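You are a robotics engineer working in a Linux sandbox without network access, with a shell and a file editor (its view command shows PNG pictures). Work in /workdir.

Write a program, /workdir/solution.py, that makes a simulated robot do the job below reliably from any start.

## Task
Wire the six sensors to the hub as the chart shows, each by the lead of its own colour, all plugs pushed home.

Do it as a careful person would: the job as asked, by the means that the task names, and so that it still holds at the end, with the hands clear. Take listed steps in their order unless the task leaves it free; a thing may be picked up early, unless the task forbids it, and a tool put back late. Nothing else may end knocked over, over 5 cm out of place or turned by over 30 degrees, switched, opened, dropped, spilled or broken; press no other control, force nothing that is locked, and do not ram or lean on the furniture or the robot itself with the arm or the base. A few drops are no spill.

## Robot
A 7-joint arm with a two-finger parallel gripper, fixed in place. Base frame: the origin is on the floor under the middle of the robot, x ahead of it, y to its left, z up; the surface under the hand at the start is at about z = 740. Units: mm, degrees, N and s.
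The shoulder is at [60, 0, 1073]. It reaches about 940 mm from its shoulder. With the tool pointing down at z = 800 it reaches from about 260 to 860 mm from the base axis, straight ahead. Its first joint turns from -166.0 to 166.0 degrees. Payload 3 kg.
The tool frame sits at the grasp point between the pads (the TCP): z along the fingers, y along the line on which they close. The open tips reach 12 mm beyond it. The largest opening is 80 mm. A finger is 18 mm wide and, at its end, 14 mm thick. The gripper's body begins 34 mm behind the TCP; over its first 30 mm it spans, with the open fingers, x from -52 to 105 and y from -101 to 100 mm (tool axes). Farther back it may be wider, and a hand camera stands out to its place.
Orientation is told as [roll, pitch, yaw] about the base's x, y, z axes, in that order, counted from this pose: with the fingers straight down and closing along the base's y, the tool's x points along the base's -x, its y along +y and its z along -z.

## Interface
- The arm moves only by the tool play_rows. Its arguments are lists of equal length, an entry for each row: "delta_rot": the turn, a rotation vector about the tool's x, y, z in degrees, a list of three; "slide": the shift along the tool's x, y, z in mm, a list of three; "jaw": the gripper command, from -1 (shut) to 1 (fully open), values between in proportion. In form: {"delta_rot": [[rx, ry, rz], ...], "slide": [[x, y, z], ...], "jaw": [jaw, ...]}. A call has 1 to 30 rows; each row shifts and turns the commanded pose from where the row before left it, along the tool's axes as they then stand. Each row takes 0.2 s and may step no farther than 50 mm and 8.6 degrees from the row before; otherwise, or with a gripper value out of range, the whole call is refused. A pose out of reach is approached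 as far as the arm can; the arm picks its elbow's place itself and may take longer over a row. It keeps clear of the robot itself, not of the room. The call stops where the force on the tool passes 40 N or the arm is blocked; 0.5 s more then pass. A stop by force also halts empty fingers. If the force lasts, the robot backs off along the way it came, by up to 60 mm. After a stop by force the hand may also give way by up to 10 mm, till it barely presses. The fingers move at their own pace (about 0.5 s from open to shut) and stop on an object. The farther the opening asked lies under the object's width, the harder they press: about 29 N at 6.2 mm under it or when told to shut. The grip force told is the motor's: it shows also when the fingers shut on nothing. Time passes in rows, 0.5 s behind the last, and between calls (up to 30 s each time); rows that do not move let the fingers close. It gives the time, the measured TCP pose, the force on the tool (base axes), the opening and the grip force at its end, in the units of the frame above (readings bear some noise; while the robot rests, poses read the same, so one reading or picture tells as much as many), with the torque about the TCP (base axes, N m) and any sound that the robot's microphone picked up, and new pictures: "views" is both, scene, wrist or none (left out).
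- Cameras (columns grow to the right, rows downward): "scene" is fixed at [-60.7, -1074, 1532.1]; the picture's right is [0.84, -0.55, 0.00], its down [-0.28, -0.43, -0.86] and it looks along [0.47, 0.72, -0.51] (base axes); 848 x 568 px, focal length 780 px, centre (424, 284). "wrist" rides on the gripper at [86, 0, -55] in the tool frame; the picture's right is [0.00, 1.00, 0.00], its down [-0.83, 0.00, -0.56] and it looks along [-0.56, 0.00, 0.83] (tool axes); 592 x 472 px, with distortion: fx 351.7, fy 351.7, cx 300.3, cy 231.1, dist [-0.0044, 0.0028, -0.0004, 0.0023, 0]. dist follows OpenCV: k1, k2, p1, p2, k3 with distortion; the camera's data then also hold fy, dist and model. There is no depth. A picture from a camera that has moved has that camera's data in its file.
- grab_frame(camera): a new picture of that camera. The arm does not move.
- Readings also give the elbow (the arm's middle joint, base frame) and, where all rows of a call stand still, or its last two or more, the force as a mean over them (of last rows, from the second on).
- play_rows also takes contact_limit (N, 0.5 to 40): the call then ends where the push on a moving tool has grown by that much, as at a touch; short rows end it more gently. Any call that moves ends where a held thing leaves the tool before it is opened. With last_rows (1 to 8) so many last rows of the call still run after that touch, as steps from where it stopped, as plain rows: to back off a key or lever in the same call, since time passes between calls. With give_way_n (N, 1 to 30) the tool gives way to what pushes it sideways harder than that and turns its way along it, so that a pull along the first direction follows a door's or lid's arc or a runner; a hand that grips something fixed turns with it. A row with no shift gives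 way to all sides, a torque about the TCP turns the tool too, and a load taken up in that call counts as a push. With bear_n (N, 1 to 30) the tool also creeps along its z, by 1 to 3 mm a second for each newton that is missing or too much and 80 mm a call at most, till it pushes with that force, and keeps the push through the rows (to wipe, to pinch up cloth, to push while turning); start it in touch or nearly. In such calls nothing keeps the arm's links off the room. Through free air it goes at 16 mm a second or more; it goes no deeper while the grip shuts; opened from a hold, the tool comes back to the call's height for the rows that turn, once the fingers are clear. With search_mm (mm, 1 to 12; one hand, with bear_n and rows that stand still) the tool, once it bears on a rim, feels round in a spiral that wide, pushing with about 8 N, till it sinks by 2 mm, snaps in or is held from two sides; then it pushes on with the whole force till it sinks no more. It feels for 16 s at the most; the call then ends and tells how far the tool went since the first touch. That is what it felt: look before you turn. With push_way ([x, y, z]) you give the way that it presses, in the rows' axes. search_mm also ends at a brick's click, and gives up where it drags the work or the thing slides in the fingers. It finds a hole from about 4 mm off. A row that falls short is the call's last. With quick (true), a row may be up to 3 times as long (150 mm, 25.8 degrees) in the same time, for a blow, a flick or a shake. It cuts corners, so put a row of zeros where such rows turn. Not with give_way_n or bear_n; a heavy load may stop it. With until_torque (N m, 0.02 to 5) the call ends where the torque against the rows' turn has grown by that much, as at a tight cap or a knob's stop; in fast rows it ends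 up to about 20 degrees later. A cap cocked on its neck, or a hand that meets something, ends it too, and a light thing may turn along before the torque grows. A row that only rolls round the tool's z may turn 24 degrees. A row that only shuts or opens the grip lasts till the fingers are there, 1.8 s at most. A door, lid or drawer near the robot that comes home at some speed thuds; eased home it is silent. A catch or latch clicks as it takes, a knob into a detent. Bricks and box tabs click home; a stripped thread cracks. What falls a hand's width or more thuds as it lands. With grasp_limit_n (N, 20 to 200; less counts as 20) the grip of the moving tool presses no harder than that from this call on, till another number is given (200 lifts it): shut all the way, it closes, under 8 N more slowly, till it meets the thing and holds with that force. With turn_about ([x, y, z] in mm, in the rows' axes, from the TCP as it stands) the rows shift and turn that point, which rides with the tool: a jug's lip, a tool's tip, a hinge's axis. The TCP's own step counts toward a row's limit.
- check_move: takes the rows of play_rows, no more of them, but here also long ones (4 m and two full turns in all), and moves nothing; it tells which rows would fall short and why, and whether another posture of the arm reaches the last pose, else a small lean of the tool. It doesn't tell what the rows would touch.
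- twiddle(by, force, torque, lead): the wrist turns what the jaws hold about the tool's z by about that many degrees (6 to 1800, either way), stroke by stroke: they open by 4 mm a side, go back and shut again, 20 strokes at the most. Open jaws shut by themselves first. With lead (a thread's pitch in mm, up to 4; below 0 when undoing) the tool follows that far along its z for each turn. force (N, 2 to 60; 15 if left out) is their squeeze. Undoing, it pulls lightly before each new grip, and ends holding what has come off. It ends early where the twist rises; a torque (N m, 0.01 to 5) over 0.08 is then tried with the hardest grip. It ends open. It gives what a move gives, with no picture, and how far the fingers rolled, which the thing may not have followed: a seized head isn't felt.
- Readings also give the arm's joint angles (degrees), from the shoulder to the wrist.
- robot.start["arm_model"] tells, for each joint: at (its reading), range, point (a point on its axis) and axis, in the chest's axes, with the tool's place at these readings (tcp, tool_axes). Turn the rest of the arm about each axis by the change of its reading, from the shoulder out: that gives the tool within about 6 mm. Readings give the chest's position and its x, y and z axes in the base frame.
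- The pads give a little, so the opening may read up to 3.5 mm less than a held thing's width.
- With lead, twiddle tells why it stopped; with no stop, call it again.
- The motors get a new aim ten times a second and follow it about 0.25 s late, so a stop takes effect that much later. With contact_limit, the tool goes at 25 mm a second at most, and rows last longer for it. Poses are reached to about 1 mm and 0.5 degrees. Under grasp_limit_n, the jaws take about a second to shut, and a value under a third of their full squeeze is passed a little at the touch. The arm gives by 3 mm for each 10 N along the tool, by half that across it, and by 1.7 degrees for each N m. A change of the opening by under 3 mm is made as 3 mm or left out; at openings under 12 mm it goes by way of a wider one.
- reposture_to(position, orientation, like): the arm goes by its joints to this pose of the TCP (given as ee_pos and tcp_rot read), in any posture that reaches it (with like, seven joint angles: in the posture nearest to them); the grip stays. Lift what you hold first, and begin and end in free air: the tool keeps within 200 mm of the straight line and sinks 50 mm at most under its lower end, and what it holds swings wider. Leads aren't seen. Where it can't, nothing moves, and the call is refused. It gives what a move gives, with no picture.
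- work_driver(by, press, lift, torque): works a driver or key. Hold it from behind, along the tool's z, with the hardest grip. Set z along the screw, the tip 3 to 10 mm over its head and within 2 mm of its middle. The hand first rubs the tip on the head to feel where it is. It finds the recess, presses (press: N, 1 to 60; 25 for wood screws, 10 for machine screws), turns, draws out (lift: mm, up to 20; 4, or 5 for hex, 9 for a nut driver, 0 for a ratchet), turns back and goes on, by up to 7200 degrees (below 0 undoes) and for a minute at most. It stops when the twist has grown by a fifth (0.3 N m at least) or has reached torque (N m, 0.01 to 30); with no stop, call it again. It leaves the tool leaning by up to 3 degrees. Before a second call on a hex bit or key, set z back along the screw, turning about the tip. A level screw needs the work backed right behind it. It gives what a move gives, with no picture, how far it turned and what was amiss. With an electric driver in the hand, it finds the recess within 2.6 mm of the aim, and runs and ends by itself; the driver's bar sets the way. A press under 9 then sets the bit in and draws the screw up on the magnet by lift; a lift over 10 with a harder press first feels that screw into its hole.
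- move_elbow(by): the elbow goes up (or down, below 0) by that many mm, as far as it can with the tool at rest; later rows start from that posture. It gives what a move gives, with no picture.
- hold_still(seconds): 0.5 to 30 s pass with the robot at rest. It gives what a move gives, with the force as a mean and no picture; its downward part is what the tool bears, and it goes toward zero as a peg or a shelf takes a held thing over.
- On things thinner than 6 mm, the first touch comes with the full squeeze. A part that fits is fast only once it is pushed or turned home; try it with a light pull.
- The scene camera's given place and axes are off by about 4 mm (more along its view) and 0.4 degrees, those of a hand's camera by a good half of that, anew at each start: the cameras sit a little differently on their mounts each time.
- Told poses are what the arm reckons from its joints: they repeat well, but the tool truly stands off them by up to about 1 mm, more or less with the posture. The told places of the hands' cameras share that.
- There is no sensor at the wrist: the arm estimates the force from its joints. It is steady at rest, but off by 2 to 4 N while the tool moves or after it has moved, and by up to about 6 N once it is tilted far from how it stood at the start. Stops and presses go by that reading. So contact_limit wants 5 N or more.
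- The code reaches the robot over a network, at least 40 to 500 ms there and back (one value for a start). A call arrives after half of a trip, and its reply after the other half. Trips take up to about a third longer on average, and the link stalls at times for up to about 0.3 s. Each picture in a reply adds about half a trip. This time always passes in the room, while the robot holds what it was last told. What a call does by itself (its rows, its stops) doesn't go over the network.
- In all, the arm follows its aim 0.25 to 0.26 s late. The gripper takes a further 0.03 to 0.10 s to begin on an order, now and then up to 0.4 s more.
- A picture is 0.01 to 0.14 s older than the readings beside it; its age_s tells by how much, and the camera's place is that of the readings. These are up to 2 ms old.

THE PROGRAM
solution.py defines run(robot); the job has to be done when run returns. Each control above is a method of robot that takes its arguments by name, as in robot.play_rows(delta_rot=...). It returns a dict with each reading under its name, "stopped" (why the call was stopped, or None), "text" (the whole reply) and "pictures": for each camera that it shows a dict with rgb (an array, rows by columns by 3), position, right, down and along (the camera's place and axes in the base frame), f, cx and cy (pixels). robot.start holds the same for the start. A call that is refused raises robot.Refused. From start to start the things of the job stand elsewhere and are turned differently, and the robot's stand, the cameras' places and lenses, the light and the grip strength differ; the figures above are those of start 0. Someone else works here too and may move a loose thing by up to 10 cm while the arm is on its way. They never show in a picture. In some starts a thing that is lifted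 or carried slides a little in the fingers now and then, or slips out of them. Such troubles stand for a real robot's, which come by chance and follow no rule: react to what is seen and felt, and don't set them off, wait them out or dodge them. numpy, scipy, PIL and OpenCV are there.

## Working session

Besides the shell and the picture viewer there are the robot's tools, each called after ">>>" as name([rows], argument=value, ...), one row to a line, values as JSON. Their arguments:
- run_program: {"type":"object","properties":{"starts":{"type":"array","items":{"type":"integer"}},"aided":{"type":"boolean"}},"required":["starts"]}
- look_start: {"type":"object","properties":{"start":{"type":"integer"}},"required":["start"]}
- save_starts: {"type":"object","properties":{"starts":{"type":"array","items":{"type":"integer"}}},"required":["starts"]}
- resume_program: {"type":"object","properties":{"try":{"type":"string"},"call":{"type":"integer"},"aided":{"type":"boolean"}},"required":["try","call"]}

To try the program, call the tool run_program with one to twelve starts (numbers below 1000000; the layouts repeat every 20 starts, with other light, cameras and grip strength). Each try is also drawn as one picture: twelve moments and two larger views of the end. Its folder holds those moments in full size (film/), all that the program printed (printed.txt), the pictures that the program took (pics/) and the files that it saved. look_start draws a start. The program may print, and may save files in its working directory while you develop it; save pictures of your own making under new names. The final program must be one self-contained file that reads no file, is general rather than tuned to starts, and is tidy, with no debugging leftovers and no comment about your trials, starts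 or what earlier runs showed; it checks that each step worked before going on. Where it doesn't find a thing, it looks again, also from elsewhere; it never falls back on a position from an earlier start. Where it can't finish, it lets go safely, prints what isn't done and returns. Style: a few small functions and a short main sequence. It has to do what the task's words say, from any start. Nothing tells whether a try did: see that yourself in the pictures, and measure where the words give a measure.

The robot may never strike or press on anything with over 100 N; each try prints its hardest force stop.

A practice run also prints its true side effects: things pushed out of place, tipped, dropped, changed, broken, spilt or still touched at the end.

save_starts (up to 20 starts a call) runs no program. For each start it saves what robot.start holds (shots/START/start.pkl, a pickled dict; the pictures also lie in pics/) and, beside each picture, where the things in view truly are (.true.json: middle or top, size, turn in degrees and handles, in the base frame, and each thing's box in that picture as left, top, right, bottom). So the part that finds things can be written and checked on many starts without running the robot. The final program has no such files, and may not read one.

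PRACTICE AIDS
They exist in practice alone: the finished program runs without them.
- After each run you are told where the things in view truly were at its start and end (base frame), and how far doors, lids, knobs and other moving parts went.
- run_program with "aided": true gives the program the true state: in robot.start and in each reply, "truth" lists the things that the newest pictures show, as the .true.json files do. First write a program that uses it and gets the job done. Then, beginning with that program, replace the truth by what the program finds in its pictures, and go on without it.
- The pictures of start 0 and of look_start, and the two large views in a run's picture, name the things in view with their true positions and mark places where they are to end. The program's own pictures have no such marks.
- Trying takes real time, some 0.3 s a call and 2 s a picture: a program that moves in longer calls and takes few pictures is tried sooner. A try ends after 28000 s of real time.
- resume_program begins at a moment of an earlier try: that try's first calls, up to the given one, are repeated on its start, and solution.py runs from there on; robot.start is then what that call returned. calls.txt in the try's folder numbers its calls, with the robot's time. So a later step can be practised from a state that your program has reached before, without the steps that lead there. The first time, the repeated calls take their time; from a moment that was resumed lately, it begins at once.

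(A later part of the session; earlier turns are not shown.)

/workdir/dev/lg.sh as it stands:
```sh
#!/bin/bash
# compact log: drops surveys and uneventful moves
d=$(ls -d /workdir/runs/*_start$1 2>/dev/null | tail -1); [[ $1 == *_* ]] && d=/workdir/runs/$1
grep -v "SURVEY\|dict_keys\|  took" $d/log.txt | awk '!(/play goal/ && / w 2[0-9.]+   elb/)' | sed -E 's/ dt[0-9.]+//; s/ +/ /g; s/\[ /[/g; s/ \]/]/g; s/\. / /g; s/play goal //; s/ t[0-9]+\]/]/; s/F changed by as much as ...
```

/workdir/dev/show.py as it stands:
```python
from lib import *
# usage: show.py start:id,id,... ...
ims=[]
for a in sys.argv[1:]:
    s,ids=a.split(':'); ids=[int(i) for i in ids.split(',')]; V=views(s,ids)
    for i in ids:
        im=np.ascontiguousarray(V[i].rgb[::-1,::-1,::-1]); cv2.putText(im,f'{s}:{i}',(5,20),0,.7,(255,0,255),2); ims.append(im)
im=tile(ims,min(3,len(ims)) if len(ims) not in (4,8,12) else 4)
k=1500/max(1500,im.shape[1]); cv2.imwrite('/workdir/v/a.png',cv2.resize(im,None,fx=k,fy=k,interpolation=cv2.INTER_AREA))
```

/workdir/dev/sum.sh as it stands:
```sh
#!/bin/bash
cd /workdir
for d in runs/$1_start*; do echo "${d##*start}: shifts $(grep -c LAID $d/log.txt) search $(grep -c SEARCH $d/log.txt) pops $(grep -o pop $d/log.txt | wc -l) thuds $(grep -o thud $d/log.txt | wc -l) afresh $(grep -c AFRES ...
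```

>>> run_program(starts=[1080,2083,3087,4092,5094,6095,7099,8098,9097,10096,11093,12088])

```text
start 1080: the program ran to its end; ended at 827 s after 295 calls; force stops 0; side effects: none; picture: runs/017_start1080/film.png
truly, at the start (base frame, mm): blue lead middle [507.0, 26.0, 743.0]; blue plug middle [599.0, 115.0, 747.0], turned -60.0 degrees; blue plug middle [631.0, 59.0, 747.0], turned -60.0 degrees; green lead middle [573.0, 248.0, 743.0]; green plug middle [701.0, 234.0, 747.0], turned -111.0 degrees; green plug middle [678.0, 174.0, 747.0], turned -111.0 degrees; red lead middle [519.0, -88.0, 743.0]; red plug middle [611.0, 1.0, 747.0], turned -61.0 degrees; red plug middle [643.0, -54.0, 747.0], turned -61.0 degrees; yellow lead middle [541.0, -448.0, 744.0]; yellow plug middle [667.0, -472.0, 747.0], turned -113.0 degrees; yellow plug middle [639.0, -530.0, 747.0], turned -115.0 degrees; white lead middle [517.0, -253.0, 743.0]; white plug middle [627.0, -187.0, 747.0], turned -74.0 degrees; white plug middle [645.0, -248.0, 747.0], turned -74.0 degrees; orange lead middle [566.0, -371.0, 745.0]
truly, at the end (base frame, mm): blue lead middle [607.0, 76.0, 788.0]; blue plug middle [709.0, -63.0, 782.0], turned -90.0 degrees; green lead middle [639.0, -4.0, 777.0]; green plug middle [709.0, 134.0, 782.0], turned -87.0 degrees; green plug middle [709.0, -139.0, 782.0], turned -90.0 degrees; red lead middle [601.0, 45.0, 774.0]; red plug middle [709.0, 55.0, 782.0], turned -90.0 degrees; red plug middle [709.0, -25.0, 782.0], turned -90.0 degrees; yellow lead middle [596.0, -260.0, 762.0]; yellow plug middle [709.0, -215.0, 782.0], turned -89.0 degrees; yellow plug middle [709.0, -295.0, 782.0], turned -90.0 degrees; white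 lead middle [606.0, -239.0, 768.0]; white plug middle [709.0, -101.0, 782.0], turned -90.0 degrees; white plug middle [709.0, -375.0, 782.0], turned -90.0 degrees; orange lead middle [609.0, -314.0, 764.0]; orange plug middle [709.0, -177.0, 782.0], turned -90.0 degrees
All six sensors are wired.

start 2083: the program ran to its end; ended at 745 s after 269 calls; force stops 0; side effects: none; picture: runs/017_start2083/film.png
truly, at the start (base frame, mm): blue lead middle [450.0, 312.0, 743.0]; blue plug middle [496.0, 431.0, 747.0], turned -35.0 degrees; blue plug middle [548.0, 394.0, 747.0], turned -35.0 degrees; green lead middle [327.0, 330.0, 743.0]; green plug middle [323.0, 458.0, 747.0], turned -13.0 degrees; green plug middle [386.0, 444.0, 747.0], turned -13.0 degrees; red lead middle [504.0, 213.0, 745.0]; red plug middle [588.0, 310.0, 747.0], turned -56.0 degrees; red plug middle [624.0, 257.0, 748.0], turned -56.0 degrees; yellow lead middle [778.0, -22.0, 743.0]; yellow plug middle [854.0, 80.0, 747.0], turned -52.0 degrees; yellow plug middle [895.0, 31.0, 747.0], turned -51.0 degrees; white lead middle [566.0, 188.0, 743.0]; white plug middle [682.0, 241.0, 747.0], turned -80.0 degrees; white plug middle [694.0, 178.0, 747.0], turned -80.0 degrees; orange lead middle [658.0, -29.0, 743.0]
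truly, at the end (base frame, mm): blue lead middle [483.0, 380.0, 760.0]; blue plug middle [455.0, 547.0, 782.0], turned -44.0 degrees; blue plug middle [652.0, 351.0, 782.0], turned -45.0 degrees; green lead middle [567.0, 342.0, 778.0]; green plug middle [512.0, 490.0, 782.0], turned -44.0 degrees; green plug middle [705.0, 297.0, 782.0], turned -45.0 degrees; red lead middle [517.0, 314.0, 760.0]; red plug middle [568.0, 434.0, 781.0], turned -45.0 degrees; red plug middle [625.0, 377.0, 781.0], turned -45.0 degrees; yellow lead middle [707.0, 133.0, 767.0]; yellow plug middle [759.0, 243.0, 782.0], turned -45.0 degrees; yellow plug middle [815.0, 187.0, 781.0], turned -46.0 degrees; white lead middle [703.0, 154.0, 772.0]; white plug middle [679.0, 323.0, 781.0], turned -44.0 degrees; white plug middle [872.0, 130.0, 781.0], turned -46.0 degrees; orange lead middle [761.0, 101.0, 761.0]
All six sensors are wired.

start 3087: the program ran to its end; ended at 709 s after 276 calls; force stops 0; side effects: none; picture: runs/017_start3087/film.png
truly, at the start (base frame, mm): blue lead middle [352.0, 253.0, 743.0]; blue plug middle [412.0, 366.0, 747.0], turned -42.0 degrees; blue plug middle [460.0, 322.0, 747.0], turned -42.0 degrees; green lead middle [328.0, 411.0, 743.0]; green plug middle [367.0, 534.0, 747.0], turned -32.0 degrees; green plug middle [421.0, 500.0, 747.0], turned -32.0 degrees; red lead middle [468.0, 215.0, 743.0]; red plug middle [523.0, 331.0, 747.0], turned -40.0 degrees; red plug middle [572.0, 290.0, 747.0], turned -40.0 degrees; yellow lead middle [774.0, -101.0, 743.0]; yellow plug middle [795.0, 25.0, 747.0], turned -24.0 degrees; yellow plug middle [854.0, -1.0, 747.0], turned -24.0 degrees; white lead middle [568.0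, 125.0, 743.0]; white plug middle [640.0, 231.0, 747.0], turned -49.0 degrees; white plug middle [682.0, 183.0, 747.0], turned -49.0 degrees; orange lead middle [558.0, 15.0, 743.0]
truly, at the end (base frame, mm): blue lead middle [448.0, 341.0, 766.0]; blue plug middle [420.0, 512.0, 782.0], turned -45.0 degrees; blue plug middle [616.0, 315.0, 782.0], turned -45.0 degrees; green lead middle [526.0, 308.0, 775.0]; green plug middle [477.0, 455.0, 782.0], turned -44.0 degrees; green plug middle [670.0, 261.0, 782.0], turned -45.0 degrees; red lead middle [477.0, 283.0, 760.0]; red plug middle [533.0, 399.0, 782.0], turned -45.0 degrees; red plug middle [590.0, 342.0, 782.0], turned -45.0 degrees; yellow lead middle [669.0, 100.0, 772.0]; yellow plug middle [724.0, 208.0, 782.0], turned 133.0 degrees; yellow plug middle [780.0, 151.0, 782.0], turned -45.0 degrees; white lead middle [668.0, 122.0, 760.0]; white plug middle [643.0, 288.0, 782.0], turned -45.0 degrees; white plug middle [837.0, 95.0, 782.0], turned -46.0 degrees; orange lead middle [724.0, 67.0, 765.0]
All six sensors are wired.

start 4092: the program ran to its end; ended at 795 s after 275 calls; force stops 0; side effects: none; picture: runs/017_start4092/film.png
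truly, at the start (base frame, mm): blue lead middle [304.0, 321.0, 743.0]; blue plug middle [395.0, 411.0, 747.0], turned -60.0 degrees; blue plug middle [428.0, 356.0, 747.0], turned -60.0 degrees; green lead middle [274.0, 431.0, 743.0]; green plug middle [332.0, 545.0, 747.0], turned -41.0 degrees; green plug middle [380.0, 503.0, 747.0], turned -41.0 degrees; red lead middle [474.0, 252.0, 743.0]; red plug middle [563.0, 344.0, 747.0], turned -58.0 degrees; red plug middle [596.0, 290.0, 747.0], turned -58.0 degrees; yellow lead middle [670.0, -96.0, 743.0]; yellow plug middle [740.0, 11.0, 747.0], turned -48.0 degrees; yellow plug middle [783.0, -36.0, 747.0], turned -48.0 degrees; white lead middle [521.0, 91.0, 743.0]; white plug middle [579.0, 205.0, 747.0], turned -41.0 degrees; white plug middle [627.0, 162.0, 747.0], turned -41.0 degrees; orange lead middle [623.0, 69.0, 743.0]
truly, at the end (base frame, mm): blue lead middle [415.0, 375.0, 764.0]; blue plug middle [384.0, 547.0, 782.0], turned -45.0 degrees; blue plug middle [581.0, 351.0, 782.0], turned -45.0 degrees; green lead middle [489.0, 343.0, 777.0]; green plug middle [442.0, 490.0, 782.0], turned -43.0 degrees; green plug middle [635.0, 297.0, 782.0], turned -46.0 degrees; red lead middle [446.0, 314.0, 761.0]; red plug middle [498.0, 434.0, 782.0], turned -45.0 degrees; red plug middle [554.0, 377.0, 782.0], turned -45.0 degrees; yellow lead middle [617.0, 168.0, 768.0]; yellow plug middle [688.0, 243.0, 782.0], turned -45.0 degrees; yellow plug middle [745.0, 187.0, 782.0], turned -45.0 degrees; white lead middle [633.0, 156.0, 761.0]; white plug middle [608.0, 323.0, 782.0], turned -44.0 degrees; orange lead middle [689.0, 102.0, 761.0]; orange plug middle [662.0, 270.0, 782.0], turned -45.0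 degrees
Trying again: the red plug did not click home.
All six sensors are wired.

start 5094: the program ran to its end; ended at 871 s after 320 calls; force stops 2, the hardest at 44 N; side effects: none; picture: runs/017_start5094/film.png
truly, at the start (base frame, mm): blue lead middle [443.0, 361.0, 743.0]; blue plug middle [476.0, 484.0, 747.0], turned -29.0 degrees; blue plug middle [532.0, 453.0, 747.0], turned -29.0 degrees; green lead middle [277.0, 291.0, 741.0]; green plug middle [327.0, 409.0, 747.0], turned -38.0 degrees; green plug middle [378.0, 370.0, 747.0], turned -38.0 degrees; red lead middle [520.0, 213.0, 743.0]; red plug middle [553.0, 336.0, 747.0], turned -30.0 degrees; red plug middle [609.0, 305.0, 747.0], turned -30.0 degrees; yellow lead middle [803.0, -53.0, 743.0]; yellow plug middle [825.0, 73.0, 747.0], turned -24.0 degrees; yellow plug middle [883.0, 47.0, 747.0], turned -24.0 degrees; white lead middle [574.0, 131.0, 743.0]; white plug middle [644.0, 239.0, 747.0], turned -48.0 degrees; white plug middle [687.0, 191.0, 747.0], turned -48.0 degrees; orange lead middle [710.0, 94.0, 743.0]
truly, at the end (base frame, mm): blue lead middle [448.0, 414.0, 762.0]; blue plug middle [420.0, 582.0, 782.0], turned -45.0 degrees; blue plug middle [616.0, 386.0, 782.0], turned -45.0 degrees; green lead middle [499.0, 360.0, 769.0]; green plug middle [477.0, 526.0, 782.0], turned -44.0 degrees; green plug middle [670.0, 332.0, 782.0], turned -45.0 degrees; red lead middle [470.0, 362.0, 761.0]; red plug middle [533.0, 469.0, 782.0], turned -45.0 degrees; red plug middle [590.0, 413.0, 782.0], turned -45.0 degrees; yellow lead middle [673.0, 158.0, 761.0]; yellow plug middle [724.0, 278.0, 782.0], turned -45.0 degrees; yellow plug middle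 [780.0, 222.0, 782.0], turned -45.0 degrees; white lead middle [668.0, 191.0, 763.0]; white plug middle [643.0, 359.0, 782.0], turned -45.0 degrees; white plug middle [837.0, 165.0, 782.0], turned -45.0 degrees; orange lead middle [725.0, 136.0, 761.0]
Trying again: the green plug did not click home.
All six sensors are wired.

start 6095: the program ran to its end; ended at 1073 s after 351 calls; force stops 0; side effects: none; picture: runs/017_start6095/film.png
truly, at the start (base frame, mm): blue lead middle [360.0, 383.0, 743.0]; blue plug middle [441.0, 482.0, 747.0], turned -54.0 degrees; blue plug middle [479.0, 431.0, 747.0], turned -54.0 degrees; green lead middle [288.0, 600.0, 743.0]; green plug middle [362.0, 705.0, 747.0], turned -49.0 degrees; green plug middle [404.0, 657.0, 747.0], turned -49.0 degrees; red lead middle [484.0, 401.0, 743.0]; red plug middle [521.0, 526.0, 747.0], turned -64.0 degrees; red plug middle [549.0, 468.0, 747.0], turned -64.0 degrees; yellow lead middle [701.0, 83.0, 745.0]; yellow plug middle [802.0, 156.0, 747.0], turned -66.0 degrees; yellow plug middle [830.0, 99.0, 747.0], turned -69.0 degrees; white lead middle [555.0, 186.0, 743.0]; white plug middle [567.0, 313.0, 747.0], turned -18.0 degrees; white plug middle [628.0, 293.0, 747.0], turned -18.0 degrees; orange lead middle [608.0, 110.0, 744.0]
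truly, at the end (base frame, mm): blue lead middle [446.0, 489.0, 762.0]; green lead middle [523.0, 444.0, 778.0]; green plug middle [669.0, 403.0, 783.0], turned -49.0 degrees; red lead middle [541.0, 407.0, 761.0]; red plug middle [533.0, 540.0, 782.0], turned -45.0 degrees; red plug middle [590.0, 483.0, 782.0], turned -45.0 degrees; yellow lead middle [721.0, 224.0, 767.0]; yellow plug middle [724.0, 349.0, 782.0], turned 136.0 degrees; yellow plug middle [780.0, 293.0, 782.0], turned -45.0 degrees; white lead middle [674.0, 257.0, 762.0]; white plug middle [643.0, 430.0, 782.0], turned -45.0 degrees; white plug middle [837.0, 236.0, 782.0], turned -45.0 degrees; orange lead middle [724.0, 212.0, 760.0]; orange plug middle [697.0, 376.0, 782.0], turned -45.0 degrees; orange plug middle [894.0, 179.0, 782.0], turned -45.0 degrees
Trying again: the green plug did not click home.
All six sensors are wired.

start 7099: the program ran to its end; ended at 864 s after 296 calls; force stops 0; side effects: none; picture: runs/017_start7099/film.png
truly, at the start (base frame, mm): blue lead middle [356.0, 323.0, 743.0]; blue plug middle [402.0, 442.0, 747.0], turned -36.0 degrees; blue plug middle [454.0, 405.0, 747.0], turned -36.0 degrees; green lead middle [244.0, 472.0, 743.0]; green plug middle [307.0, 584.0, 747.0], turned -44.0 degrees; green plug middle [353.0, 540.0, 747.0], turned -44.0 degrees; red lead middle [429.0, 259.0, 743.0]; red plug middle [504.0, 363.0, 747.0], turned -50.0 degrees; red plug middle [544.0, 314.0, 747.0], turned -50.0 degrees; yellow lead middle [691.0, -72.0, 743.0]; yellow plug middle [751.0, 41.0, 747.0], turned -42.0 degrees; yellow plug middle [799.0, -2.0, 747.0], turned -42.0 degrees; white lead middle [526.0, 201.0, 743.0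]; white plug middle [620.0, 289.0, 747.0], turned -61.0 degrees; white plug middle [651.0, 233.0, 747.0], turned -61.0 degrees; orange lead middle [512.0, 32.0, 743.0]
truly, at the end (base frame, mm): blue lead middle [387.0, 405.0, 767.0]; blue plug middle [349.0, 582.0, 782.0], turned -43.0 degrees; blue plug middle [546.0, 386.0, 782.0], turned -45.0 degrees; green lead middle [424.0, 368.0, 769.0]; green plug middle [406.0, 526.0, 782.0], turned -45.0 degrees; green plug middle [599.0, 332.0, 782.0], turned -46.0 degrees; red lead middle [402.0, 359.0, 759.0]; red plug middle [462.0, 469.0, 782.0], turned -45.0 degrees; red plug middle [519.0, 413.0, 782.0], turned -45.0 degrees; yellow lead middle [600.0, 170.0, 773.0]; yellow plug middle [653.0, 278.0, 782.0], turned 132.0 degrees; yellow plug middle [710.0, 222.0, 782.0], turned -45.0 degrees; white lead middle [598.0, 191.0, 759.0]; white plug middle [573.0, 359.0, 782.0], turned -45.0 degrees; white plug middle [766.0, 165.0, 781.0], turned -46.0 degrees; orange lead middle [654.0, 138.0, 762.0]
All six sensors are wired.

start 8098: the program ran to its end; ended at 896 s after 295 calls; force stops 0; side effects: none; picture: runs/017_start8098/film.png
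truly, at the start (base frame, mm): blue lead middle [272.0, 334.0, 743.0]; blue plug middle [349.0, 437.0, 747.0], turned -51.0 degrees; blue plug middle [389.0, 386.0, 747.0], turned -51.0 degrees; green lead middle [144.0, 399.0, 743.0]; green plug middle [240.0, 483.0, 747.0], turned -63.0 degrees; green plug middle [269.0, 426.0, 747.0], turned -63.0 degrees; red lead middle [380.0, 248.0, 743.0]; red plug middle [430.0, 366.0, 747.0], turned -37.0 degrees; red plug middle [481.0, 328.0, 747.0], turned -37.0 degrees; yellow lead middle [601.0, -6.0, 743.0]; yellow plug middle [717.0, 47.0, 747.0], turned -80.0 degrees; yellow plug middle [728.0, -16.0, 747.0], turned -80.0 degrees; white lead middle [580.0, 140.0, 744.0]; white plug middle [587.0, 268.0, 747.0], turned -17.0 degrees; white plug middle [649.0, 250.0, 747.0], turned -19.0 degrees; orange lead middle [540.0, 108.0, 745.0]
truly, at the end (base frame, mm): blue lead middle [372.0, 419.0, 766.0]; blue plug middle [349.0, 582.0, 782.0], turned -45.0 degrees; blue plug middle [546.0, 386.0, 782.0], turned -45.0 degrees; green lead middle [429.0, 358.0, 766.0]; green plug middle [406.0, 526.0, 782.0], turned -45.0 degrees; green plug middle [599.0, 332.0, 782.0], turned -45.0 degrees; red lead middle [402.0, 359.0, 759.0]; red plug middle [462.0, 469.0, 782.0], turned -45.0 degrees; red plug middle [519.0, 413.0, 782.0], turned -45.0 degrees; yellow lead middle [592.0, 168.0, 762.0]; yellow plug middle [653.0, 278.0, 782.0], turned -45.0 degrees; yellow plug middle [710.0, 222.0, 782.0], turned -45.0 degrees; white lead middle [597.0, 194.0, 759.0]; white plug middle [573.0, 359.0, 782.0], turned -45.0 degrees; white plug middle [766.0, 165.0, 781.0], turned -45.0 degrees; orange lead middle [672.0, 156.0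, 770.0]
All six sensors are wired.

start 9097: the program ran to its end; ended at 904 s after 312 calls; force stops 0; side effects: none; picture: runs/017_start9097/film.png
truly, at the start (base frame, mm): blue lead middle [397.0, 326.0, 743.0]; blue plug middle [439.0, 447.0, 747.0], turned -34.0 degrees; blue plug middle [492.0, 411.0, 747.0], turned -34.0 degrees; green lead middle [174.0, 393.0, 743.0]; green plug middle [295.0, 436.0, 747.0], turned -85.0 degrees; green plug middle [301.0, 372.0, 747.0], turned -85.0 degrees; red lead middle [458.0, 144.0, 748.0]; red plug middle [503.0, 267.0, 748.0], turned -27.0 degrees; red plug middle [543.0, 232.0, 749.0], turned -34.0 degrees; yellow lead middle [588.0, -90.0, 741.0]; yellow plug middle [629.0, 31.0, 747.0], turned -34.0 degrees; yellow plug middle [682.0, -4.0, 747.0], turned -34.0 degrees; white lead middle [518.0, 220.0, 744.0]; white plug middle [588.0, 330.0, 747.0], turned -46.0 degrees; white plug middle [628.0, 281.0, 747.0], turned -50.0 degrees; orange lead middle [534.0, 151.0, 744.0]
truly, at the end (base frame, mm): blue lead middle [412.0, 379.0, 762.0]; blue plug middle [385.0, 547.0, 782.0], turned -44.0 degrees; blue plug middle [581.0, 351.0, 782.0], turned -45.0 degrees; green lead middle [465.0, 322.0, 766.0]; green plug middle [441.0, 490.0, 782.0], turned -45.0 degrees; green plug middle [635.0, 297.0, 781.0], turned -45.0 degrees; red lead middle [455.0, 317.0, 762.0]; red plug middle [554.0, 377.0, 782.0], turned -45.0 degrees; red plug middle [497.0, 434.0, 783.0], turned -45.0 degrees; yellow lead middle [634.0, 129.0, 763.0]; yellow plug middle [689.0, 243.0, 782.0], turned -45.0 degrees; yellow plug middle [745.0, 186.0, 782.0], turned -44.0 degrees; white lead middle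 [637.0, 152.0, 761.0]; white plug middle [608.0, 324.0, 782.0], turned -44.0 degrees; white plug middle [801.0, 130.0, 781.0], turned -45.0 degrees; orange lead middle [689.0, 102.0, 762.0]
All six sensors are wired.

start 10096: the program ran to its end; ended at 1333 s after 478 calls; force stops 0; side effects: none; picture: runs/017_start10096/film.png
truly, at the start (base frame, mm): blue lead middle [414.0, 364.0, 743.0]; blue plug middle [512.0, 446.0, 747.0], turned -64.0 degrees; blue plug middle [540.0, 388.0, 747.0], turned -64.0 degrees; green lead middle [332.0, 413.0, 745.0]; green plug middle [373.0, 521.0, 748.0], turned 167.0 degrees; green plug middle [428.0, 495.0, 747.0], turned 128.0 degrees; red lead middle [516.0, 293.0, 743.0]; red plug middle [609.0, 381.0, 747.0], turned -61.0 degrees; red plug middle [640.0, 325.0, 747.0], turned -61.0 degrees; yellow lead middle [657.0, -76.0, 742.0]; yellow plug middle [702.0, 43.0, 747.0], turned -35.0 degrees; yellow plug middle [755.0, 6.0, 747.0], turned -35.0 degrees; white lead middle [590.0, 138.0, 743.0]; white plug middle [679.0, 231.0, 747.0], turned -58.0 degrees; white plug middle [713.0, 177.0, 747.0], turned -58.0 degrees; orange lead middle [724.0, 86.0, 743.0]
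truly, at the end (base frame, mm): blue lead middle [484.0, 378.0, 764.0]; blue plug middle [652.0, 351.0, 782.0], turned 135.0 degrees; green lead middle [568.0, 345.0, 775.0]; green plug middle [705.0, 297.0, 783.0], turned 133.0 degrees; green plug middle [512.0, 490.0, 782.0], turned 138.0 degrees; red lead middle [517.0, 314.0, 760.0]; red plug middle [568.0, 434.0, 782.0], turned -45.0 degrees; red plug middle [625.0, 377.0, 782.0], turned -45.0 degrees; yellow lead middle [708.0, 122.0, 765.0]; yellow plug middle [759.0, 243.0, 782.0], turned -44.0 degrees; yellow plug middle [816.0, 187.0, 782.0], turned -45.0 degrees; white lead middle [719.0, 150.0, 765.0]; white plug middle [679.0, 323.0, 781.0], turned -44.0 degrees; white plug middle [873.0, 130.0, 782.0], turned -45.0 degrees; orange lead middle [759.0, 100.0, 761.0]; orange plug middle [733.0, 269.0, 781.0], turned -44.0 degrees
Trying again: the fingers met something beside the blue plug.
Trying again: the fingers met something beside the blue plug.
Trying again: the orange plug did not click home.
All six sensors are wired.

start 11093: the program ran to its end; ended at 938 s after 333 calls; force stops 0; side effects: none; picture: runs/017_start11093/film.png
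truly, at the start (base frame, mm): blue lead middle [343.0, 435.0, 743.0]; blue plug middle [448.0, 508.0, 747.0], turned -70.0 degrees; blue plug middle [470.0, 447.0, 747.0], turned -70.0 degrees; green lead middle [209.0, 523.0, 743.0]; green plug middle [310.0, 603.0, 747.0], turned -66.0 degrees; green plug middle [336.0, 544.0, 747.0], turned -66.0 degrees; red lead middle [563.0, 284.0, 744.0]; red plug middle [549.0, 409.0, 747.0], turned -5.0 degrees; red plug middle [612.0, 404.0, 747.0], turned -10.0 degrees; yellow lead middle [708.0, 11.0, 743.0]; yellow plug middle [744.0, 133.0, 747.0], turned -31.0 degrees; yellow plug middle [799.0, 101.0, 747.0], turned -31.0 degrees; white lead middle [560.0, 225.0, 743.0]; white plug middle [637.0, 336.0, 748.0], turned -49.0 degrees; white plug middle [663.0, 285.0, 747.0], turned -43.0 degrees; orange lead middle [663.0, 187.0, 743.0]
truly, at the end (base frame, mm): blue lead middle [487.0, 482.0, 780.0]; blue plug middle [420.0, 653.0, 782.0], turned -43.0 degrees; blue plug middle [616.0, 457.0, 782.0], turned -45.0 degrees; green lead middle [546.0, 441.0, 777.0]; green plug middle [478.0, 594.0, 782.0], turned -37.0 degrees; green plug middle [669.0, 404.0, 782.0], turned 132.0 degrees; red lead middle [538.0, 406.0, 763.0]; red plug middle [533.0, 540.0, 782.0], turned -44.0 degrees; red plug middle [589.0, 483.0, 781.0], turned -45.0 degrees; yellow lead middle [718.0, 214.0, 766.0]; yellow plug middle [724.0, 349.0, 782.0], turned -45.0 degrees; yellow plug middle [781.0, 292.0, 782.0], turned -45.0 degrees; white lead middle [666.0, 269.0, 757.0]; white plug middle [643.0, 430.0, 781.0], turned -45.0 degrees; white plug middle [837.0, 236.0, 782.0], turned -45.0 degrees; orange lead middle [734.0, 225.0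, 768.0]
All six sensors are wired.

start 12088: the program ran to its end; ended at 806 s after 300 calls; force stops 0; side effects: none; picture: runs/017_start12088/film.png
truly, at the start (base frame, mm): blue lead middle [365.0, 425.0, 745.0]; blue plug middle [408.0, 545.0, 747.0], turned -32.0 degrees; blue plug middle [461.0, 511.0, 747.0], turned -38.0 degrees; green lead middle [203.0, 360.0, 741.0]; green plug middle [267.0, 472.0, 747.0], turned -45.0 degrees; green plug middle [313.0, 427.0, 747.0], turned -45.0 degrees; red lead middle [404.0, 356.0, 744.0]; red plug middle [507.0, 431.0, 747.0], turned -67.0 degrees; red plug middle [532.0, 372.0, 747.0], turned -69.0 degrees; yellow lead middle [681.0, 18.0, 743.0]; yellow plug middle [722.0, 139.0, 747.0], turned -33.0 degrees; yellow plug middle [776.0, 104.0, 747.0], turned -33.0 degrees; white lead middle [481.0, 241.0, 743.0]; white plug middle [568.0, 335.0, 747.0], turned -57.0 degrees; white plug middle [603.0, 281.0, 747.0], turned -57.0 degrees; orange lead middle [531.0, 149.0, 743.0]
truly, at the end (base frame, mm): blue lead middle [376.0, 484.0, 766.0]; blue plug middle [349.0, 653.0, 782.0], turned -44.0 degrees; blue plug middle [546.0, 457.0, 782.0], turned -45.0 degrees; green lead middle [431.0, 429.0, 768.0]; green plug middle [406.0, 597.0, 782.0], turned -45.0 degrees; green plug middle [600.0, 403.0, 782.0], turned -45.0 degrees; red lead middle [400.0, 431.0, 759.0]; red plug middle [462.0, 540.0, 781.0], turned -46.0 degrees; red plug middle [519.0, 483.0, 782.0], turned -45.0 degrees; yellow lead middle [594.0, 247.0, 765.0]; yellow plug middle [653.0, 349.0, 782.0], turned -45.0 degrees; yellow plug middle [710.0, 293.0, 782.0], turned -46.0 degrees; white lead middle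 [598.0, 262.0, 761.0]; white plug middle [573.0, 430.0, 782.0], turned -45.0 degrees; white plug middle [766.0, 236.0, 781.0], turned -45.0 degrees; orange lead middle [653.0, 209.0, 763.0]
Trying again: the fingers met something beside the blue plug.
All six sensors are wired.
```

```bash
cd /workdir && dev/sum.sh 017; for s in 4092 5094 6095 10096; do echo "== $s"; dev/lg.sh $s 190 | sed -E 's/ elb.*//; s/; the c.*//' | grep -B22 "did not click" | grep -v "LAID\|spot" | awk '/site|grip|held/ {p=1} p' | cut -c1-150; done
```

```text
10096: shifts 6 search 2 pops 3 thuds 0 afresh 1 regrip 5 untw 0 | 0.0 -0.3 -0.4 -0.4 0.2 -0.7 0.3 -0.4 -0.5 -0.5 -0.1 -0.5
1080: shifts 4 search 1 pops 0 thuds 0 afresh 0 regrip 0 untw 1 | -0.4 -0.4 -0.5 -0.2 -0.3 -0.4 -0.4 -0.5 -0.3 -0.3 0.1 -0.4
11093: shifts 6 search 2 pops 0 thuds 0 afresh 0 regrip 1 untw 0 | 0.1 -0.2 -0.4 -0.3 -0.4 -0.2 -0.1 -0.5 0.8 -0.4 0.4 -0.1
12088: shifts 3 search 1 pops 0 thuds 0 afresh 0 regrip 1 untw 0 | -0.5 0.0 -0.2 -0.5 -0.4 -0.6 -0.5 -0.6 -0.6 -0.0 -0.6 -0.4
2083: shifts 1 search 5 pops 0 thuds 0 afresh 0 regrip 1 untw 0 | -0.1 0.4 0.1 -0.3 -0.4 -0.3 0.3 -0.1 -0.1 0.3 -0.3 0.2
3087: shifts 3 search 1 pops 0 thuds 0 afresh 0 regrip 0 untw 0 | 1.4 1.6 1.3 1.1 1.0 1.0 0.8 0.8 0.8 0.9 0.5 0.4
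4092: shifts 1 search 2 pops 0 thuds 0 afresh 0 regrip 0 untw 0 | 1.0 0.7 0.5 0.3 0.3 0.2 0.4 0.3 0.4 0.6 0.7 0.5
5094: shifts 4 search 3 pops 0 thuds 0 afresh 0 regrip 0 untw 0 | 0.7 -0.5 -0.3 -0.4 -0.2 -0.3 -0.4 -0.3 -0.6 -0.5 -0.2 -0.4
6095: shifts 5 search 5 pops 0 thuds 0 afresh 0 regrip 1 untw 0 | -0.2 -0.1 -0.2 -0.3 -0.2 -0.6 -0.1 -0.2 -0.3 -0.1 -0.4 -0.6
7099: shifts 4 search 4 pops 0 thuds 0 afresh 0 regrip 0 untw 0 | -0.3 0.3 -0.0 -0.4 -0.4 -0.3 -0.2 -0.4 -0.5 -0.6 -0.3 -0.2
8098: shifts 3 search 0 pops 0 thuds 0 afresh 0 regrip 2 untw 0 | -0.4 -0.2 -1.0 -0.9 -0.7 -0.3 -0.6 -0.8 -0.6 -0.7 -1.0 -0.8
9097: shifts 5 search 4 pops 0 thuds 0 afresh 0 regrip 0 untw 0 | 0.0 0.6 -0.4 -0.6 -0.7 -0.0 -0.2 -0.4 -0.2 -0.6 -0.1 -0.3
== 4092
[14] site v13 red[-32.4 64.9 7.3] h-13.4 p-1.4 q0.99 29 4572 18
[14] grip cost14.3 [-39.1 68.3 15.9 6.6 22.6 0.] 35 True [15.9 1.9 18.]
[16] [-39.1 68.3 15.9 6.6 22.6 0.] off [-0 -0.3 0.3 -0.2 -0.2 0.1] F [1.6 -0 0.9] w 34.4
[20] held v17 red[-46.2 174.3 42.6] h0.0 p-4.7 q0.44 exp d [0 0.3 -1.3] h0.0 p0.2 w 13.8
[23] [-16.1 175.3 50 -0 28.8 0.] off [-10.5 0.4 -2.1 0.3 -0.9 0.2] F [-27.7 1.8 2.5] w 13.8
[26] held v18 red[-46 175 41.4] h-0.4 p-2.3 q0.45 exp d [0 -0 0.8] h-0.4 p-0.1 w 13.8
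[29] [-15 175.3 50.5 -0 31 0.] off [-10.7 0.9 -2.3 -0.1 -1.2 0.] F [-27.2 0.7 -0.5] w 13.8
[32] held v19 red[-45.7 175.8 42.4] h-0.3 p-3.0 q0.40 exp d [-0 0 0.9] h-0.3 p0.2 w 13.8
[35] [-15.6 175.3 50.9 -0 34.2 0.] off [-9 0.3 -1.9 0.4 -0.9 0.] F [-22.3 2.4 0.4] w 13.8
[38] [-97.9 105.4 78 0 24 0.] off [0.2 0.5 -0.4 -0.3 0.1 0.] F [2.3 0.8 0.3] w 13.8
[39] [-88 105.4 20 0 24 0.] off [-0.2 0 -0.3 -0.2 0.1 0.1] F [2.5 0.3 -0.4] w 13.8
[41] >> the red plug did not click home.
== 5094
[202] site v98 green[-191 211.5 7.6] h4.8 p-0.6 q0.97 34 4334 72
[202] grip cost13.5 [-197.9 214 15.6 4.8 18.4 0.] 28 True [-37.9 -3.2 2.]
[208] held v102 green[-45.3 -18.4 39.8] h0.2 p-13.0 q0.53 exp d [0 -0.6 2.5] h0.2 p0.0 w 13.7
[210] [-30.6 -19.6 50.5 -0.1 31.9 0.] off [-2.8 -0.1 -0.3 -0 -0 0.] F [-10.6 -0 1.4] w 13.7
[212] [-35.4 -19.7 50.6 -0.1 31.9 -0.] off [4.6 0.6 -8.8 -0 -0.5 0.1] F [-13.3 0.8 -0.1] w 13.7
[212] SEARCH [0.5 -5.3] -5.8
[213] [-17.7 -19.1 45.3 -0.1 31.9 0.] off [-11.7 -0.2 -4 -0.1 -0.9 0.4] F [-2.9 0.2 2.1] w 13.7 row 10: F passed its limit at 42 N (the read
[216] held v103 green[-45.3 -18.8 36.4] h-0.1 p-1.7 q0.76 exp d [0 0.6 0.2] h-0.1 p-0.1 w 13.7
[218] [-30.8 -19 50.5 -0.1 33.5 0.] off [-1.8 0.4 -0.5 -0.1 0.2 0.1] F [-7.8 -0.1 -0.2] w 13.7
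[220] [-36 -18.9 50.4 -0.1 33.6 0.] off [3.4 -1.6 5.6 0.3 -0.2 0.1] F [-6.5 4.1 0.1] w 13.7
[220] SEARCH [-1.5 3.3] -7.3
[221] [-16.5 -20.5 53.8 -0.1 33.5 0.] off [-12.4 -2.2 -1.9 0.2 -1 0.4] F [-4.7 0.6 0.7] w 13.7 row 13: F passed its limit at 44 N (the read
[224] held v104 green[-45.1 -20.2 44.5] h0.2 p2.6 q0.48 exp d [0 -0.3 0.7] h0.2 p-0.1 w 13.7
[227] [-16 -19.3 51.6 -0.1 30.8 0.] off [-10.7 -0.7 -4.9 0.1 -0.4 0.1] F [-29.8 2 -2.4] w 13.7
[230] [-168.5 -27.9 78 0 25 -0.] off [-0.3 -0.5 -0.3 -0.2 -0 0.] F [1.3 0.9 -1.4] w 13.7
[231] [-188 -29.4 78 -0 24 0.] off [-0.8 -0 -0.5 -0.2 -0.1 0.1] F [1.6 0.3 -1.2] w 13.7
[232] [-178 -29.4 19.9 -0 24 0.] off [0.8 -0.6 0.7 -0.2 0 0.] F [4.1 -0.4 0.4] w 13.7
[234] >> the green plug did not click home.
== 6095
[190] site v92 green[-31.4 344 7.6] h6.8 p-2.0 q0.97 32 2532 81
[190] grip cost2.4 [-41.6 342.8 15.9 6.8 22 0.] 28 True [0 0 2.]
[196] held v96 green[-46.1 -18.8 39.] h0.3 p-6.7 q0.59 exp d [0 -0.3 2.8] h0.3 p-0.2 w 13.7
[198] [-32.3 -19.3 51 0 30.6 0.] off [-3 -0.5 0.1 0.3 -0.1 0.] F [-8.6 0.4 0.8] w 13.7
[200] [-37.4 -19.3 50.8 0.1 30.6 -0.] off [4.2 0.1 -6.7 0.2 0.8 -0.1] F [-4.6 -1.2 0.4] w 13.7 row 3: it sank and bears again, or is held from two sid
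[200] SEARCH [0.1 -4.2] -6.4
[201] [-19.4 -19.2 46.8 0 30.6 0.] off [-12.1 0.1 -2 0.2 -0.5 0.] F [-4.2 -0.9 -1.2] w 13.7 row 9: LIM th
[204] held v97 green[-45.6 -19 38.6] h0.1 p0.2 q0.81 exp d [0 -0.3 0.] h0.1 p0.2 w 13.7
[206] [-32.3 -19.6 51 0 30.6 0.] off [-2.9 0.1 0.4 -0.2 0.3 0.] F [-12.4 0.1 4.1] w 13.7
[208] [-37 -19.4 50.9 -0.1 30.7 0.] off [4.6 0 -6.2 0.6 0.1 0.3] F [-1.4 -1 1.] w 13.7 row 3: it sank and bears again, or is held from two sides
[208] SEARCH [0.2 -3.8] -5.6
[209] [-17.9 -19.4 47.2 0 30.6 0.] off [-12.6 0.1 -2.2 0.1 -0.4 0.3] F [-3.9 -1.5 -2.1] w 13.7 row 11: LIM t
[212] held v98 green[-45.5 -18.9 39.8] h0.1 p-0.3 q0.81 exp d [0 0.3 -0.5] h0.1 p0.2 w 13.7
[214] [-32.4 -19.3 50.4 0 31.1 0.] off [-2.6 -0.5 0.3 0.1 -0 0.] F [-12.2 -0 1.2] w 13.7
[216] [-37.1 -19.4 50.5 0 31.1 0.] off [4.6 1.1 -7.2 -0.6 0.1 -0.5] F [-6.8 -4 2.6] w 13.7
[216] SEARCH [1 -4.2] -5.5
[217] [-18 -18.3 46.2 0 31.1 0.] off [-13.3 -0.7 -2.7 0.2 -0.7 -0.1] F [-4.9 -1.6 3.2] w 13.7 row 10: LIM t
[220] [-103.4 82.5 78 0 26.6 -0.] off [0.7 0.5 -0.7 -0 -0 0.1] F [0.4 -1.2 0.1] w 13.7
[221] [-128 142 78 0 24 0.] off [0.4 1.2 -1 0 0.2 -0.1] F [0.8 -1.6 0.3] w 13.7
[222] [-118 142 19.9 0 24 0.] off [0.5 1 -0.3 0 0.2 -0.1] F [0.8 -0.7 0.1] w 13.7
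[224] >> the green plug did not click home.
== 10096
[349] site v171 orange[-78.4 -232.6 7.5] h-25.1 p2.8 q0.76 26 4052 90
[349] grip cost35.1 [-85.2 -229.4 15.9 -25.1 21.8 0.] 28 True [14.5 -6.8 2.]
[354] [-62.6 -331.4 83 0 18.9 -26.] off [2.6 4.2 -1.4 -0.1 -0 -0.1] F [0.5 9.5 0.5] w 14.3 pop
[355] held v175 orange[-44.5 -334 42.7] h-0.2 p6.0 q0.46 exp d [0 0.9 -0.8] h-0.2 p0.1 w 14.3
[357] [-37.9 -329.7 48.8 3.1 11.9 -32.] off [0.7 1 0.6 0.2 -0.1 0.2] F [0.6 8.1 2.] w 14.3
[358] [-27.4 -329.7 48.8 3.1 11.9 -32.] off [-2.3 -0.3 -1.2 0.1 -0.3 0.4] F [-4.2 7 2.7] w 14.3
[359] [-14.5 -329.7 48.8 3.1 11.9 -32.] off [-9.2 -2.9 -2.5 0.2 -1.1 0.6] F [-24 12.7 5.3] w 14.3
[362] [-51.9 -329.7 48.8 3.1 11.9 -32.] off [-0.1 -0.4 -1 0.1 -0 0.2] F [0.8 6.8 3.9] w 14.3
[362] held v176 orange[-46.1 -333.6 40.9] h0.1 p-1.1 q0.49 exp d [0 -1.8 0.1] h0.1 p-0.0 w 14.3
[363] [-38 -331.5 48.8 2.4 13.2 -32.] off [-0.2 0.4 -0.6 0 -0.1 0.4] F [1 7.6 0.5] w 14.3
[364] [-27.5 -331.5 48.8 2.4 13.2 -32.] off [-0 -0.6 0.7 0.1 0.2 0.4] F [-0 7.6 1.5] w 14.3
[365] [-13.2 -331.5 48.8 2.4 13.2 -32.] off [-8.6 -4 -1.5 -0 -0.6 0.6] F [-21.8 12.6 4.8] w 14.3
[368] held v177 orange[-46.3 -337.5 40.8] h0.0 p1.8 q0.50 exp d [-0 1.8 1.6] h0.0 p0.2 w 14.3
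[373] [-12.9 -329.7 50.5 3.4 11.3 -32.] off [-6.8 -1.1 -1 0.4 -0.9 0.5] F [-20 11.9 4.5] w 14.3
[374] [-10.8 -329.7 50.5 3.4 11.3 -32.] off [-8.6 -1.5 -1.3 0.4 -1 0.5] F [-24.4 12.9 5.7] w 14.3
[377] [-104.4 -319.6 78 -0 11.2 0.] off [0.5 0.6 0.9 -0.1 -0 0.] F [0.7 3.4 -0.3] w 14.3
[378] [-108 -319.6 18.5 -0 11.2 0.] off [-0.9 -1.1 -0.2 -0.1 -0.1 -0.2] F [0.3 -0.3 1.1] w 14.3
[380] >> the orange plug did not click home.
```

View /workdir/runs/017_start11093/film.png

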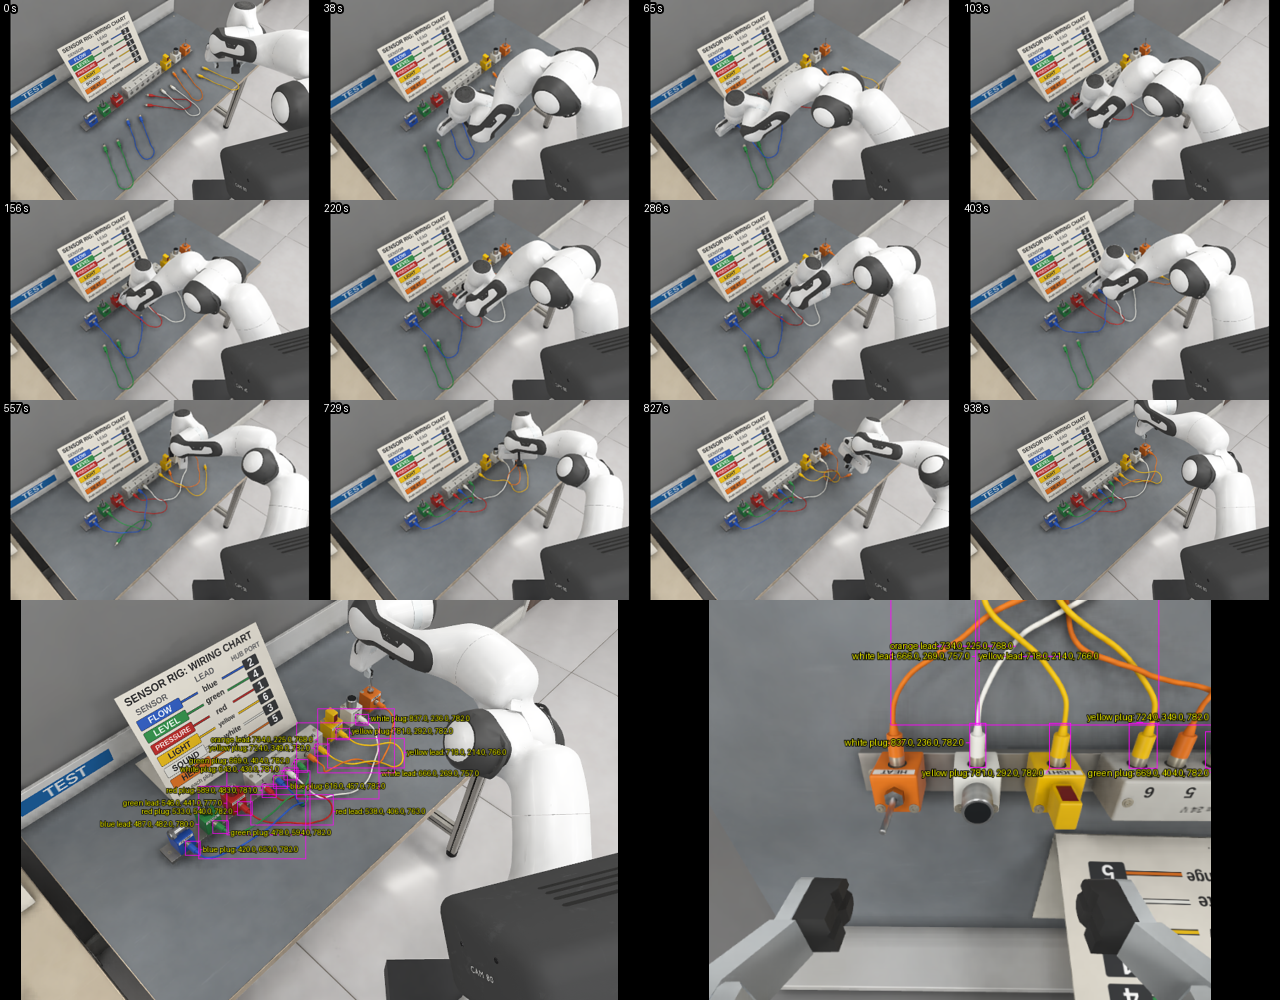

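```bash
cd /workdir && grep SEATS runs/017_start11093/log.txt | cut -c1-170; grep -B12 "HOME green" runs/017_start11093/log.txt | grep "snap\|held\|HOME" | sed -E 's/ +/ /g' | cut -c1-150; n=$(grep SEATS runs/017_start11093/log.txt | tail -1 | sed -E 's/.*SEATS v([0-9]+).*/\1/'); python3 dev/show.py 11093:$((n-5)),$((n-4)),$((n-3)) 4092:17,19 5094:102,103 6095:96,97
```

```text
[318 t910] SEATS v153 o-335:-0.2 w-255:-0.5(q0.85) y-175:-0.2 y-95:-0.2 o-57:-0.6 g-19:-0.5 w19:-0.1 b57:-0.4 r95:3.9 r175:0.1 g255:-0.1 b335:-0.5
[331 t935] SEATS v159 o-335:0.1 w-255:-0.2 y-175:-0.4 y-95:-0.3 o-57:-0.4 g-19:-0.2 w19:-0.1 b57:-0.5 r95:0.8 r175:-0.4 g255:0.4 b335:-0.1
[138 t393] held v71 dt0.0 blue[-46.1 56.9 41.7] h-0.1 p0.7 q0.85 exp d [0. 0.3 0.1] h-0.1 p0.2 w 13.6
[141 t399] play goal [-15.6 57.3 49.9 0. 18.4 0. ] off [-6.9 -0.1 0.3 0.1 -0.4 0.3] F [-25.3 3. 6.7] w 13.6 snap elb 1227 
[144 t403] HOME blue 57
[156 t438] held v79 dt0.0 green[-46.5 254.7 42.5] h-0.2 p1.5 q0.66 exp d [-0. 0. -0.] h-0.2 p-0.1 w 13.6
[159 t444] play goal [-15.1 255. 50.4 0. 17.3 0. ] off [-6.8 0.4 -0.1 0.2 -0.4 -0.2] F [-25.1 -1.6 6.9] w 13.6 snap elb 1218 
[162 t448] HOME green 255
[240 t672] held v117 dt0.1 green[-46.1 -19.4 40.3] h0.0 p2.8 q0.77 exp d [-0. 0.3 1.5] h0.0 p0.0 w 13.9
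[244 t681] play goal [-28. -18.8 50.3 -0. 16.1 0. ] off [ 9.3 -0.2 -0.2 0.2 -0.6 0.2] F [-4.2 -1.2 -1.6] w 13.9 row 3: it sank and bears again, or is 
[248 t687] HOME green -19
```

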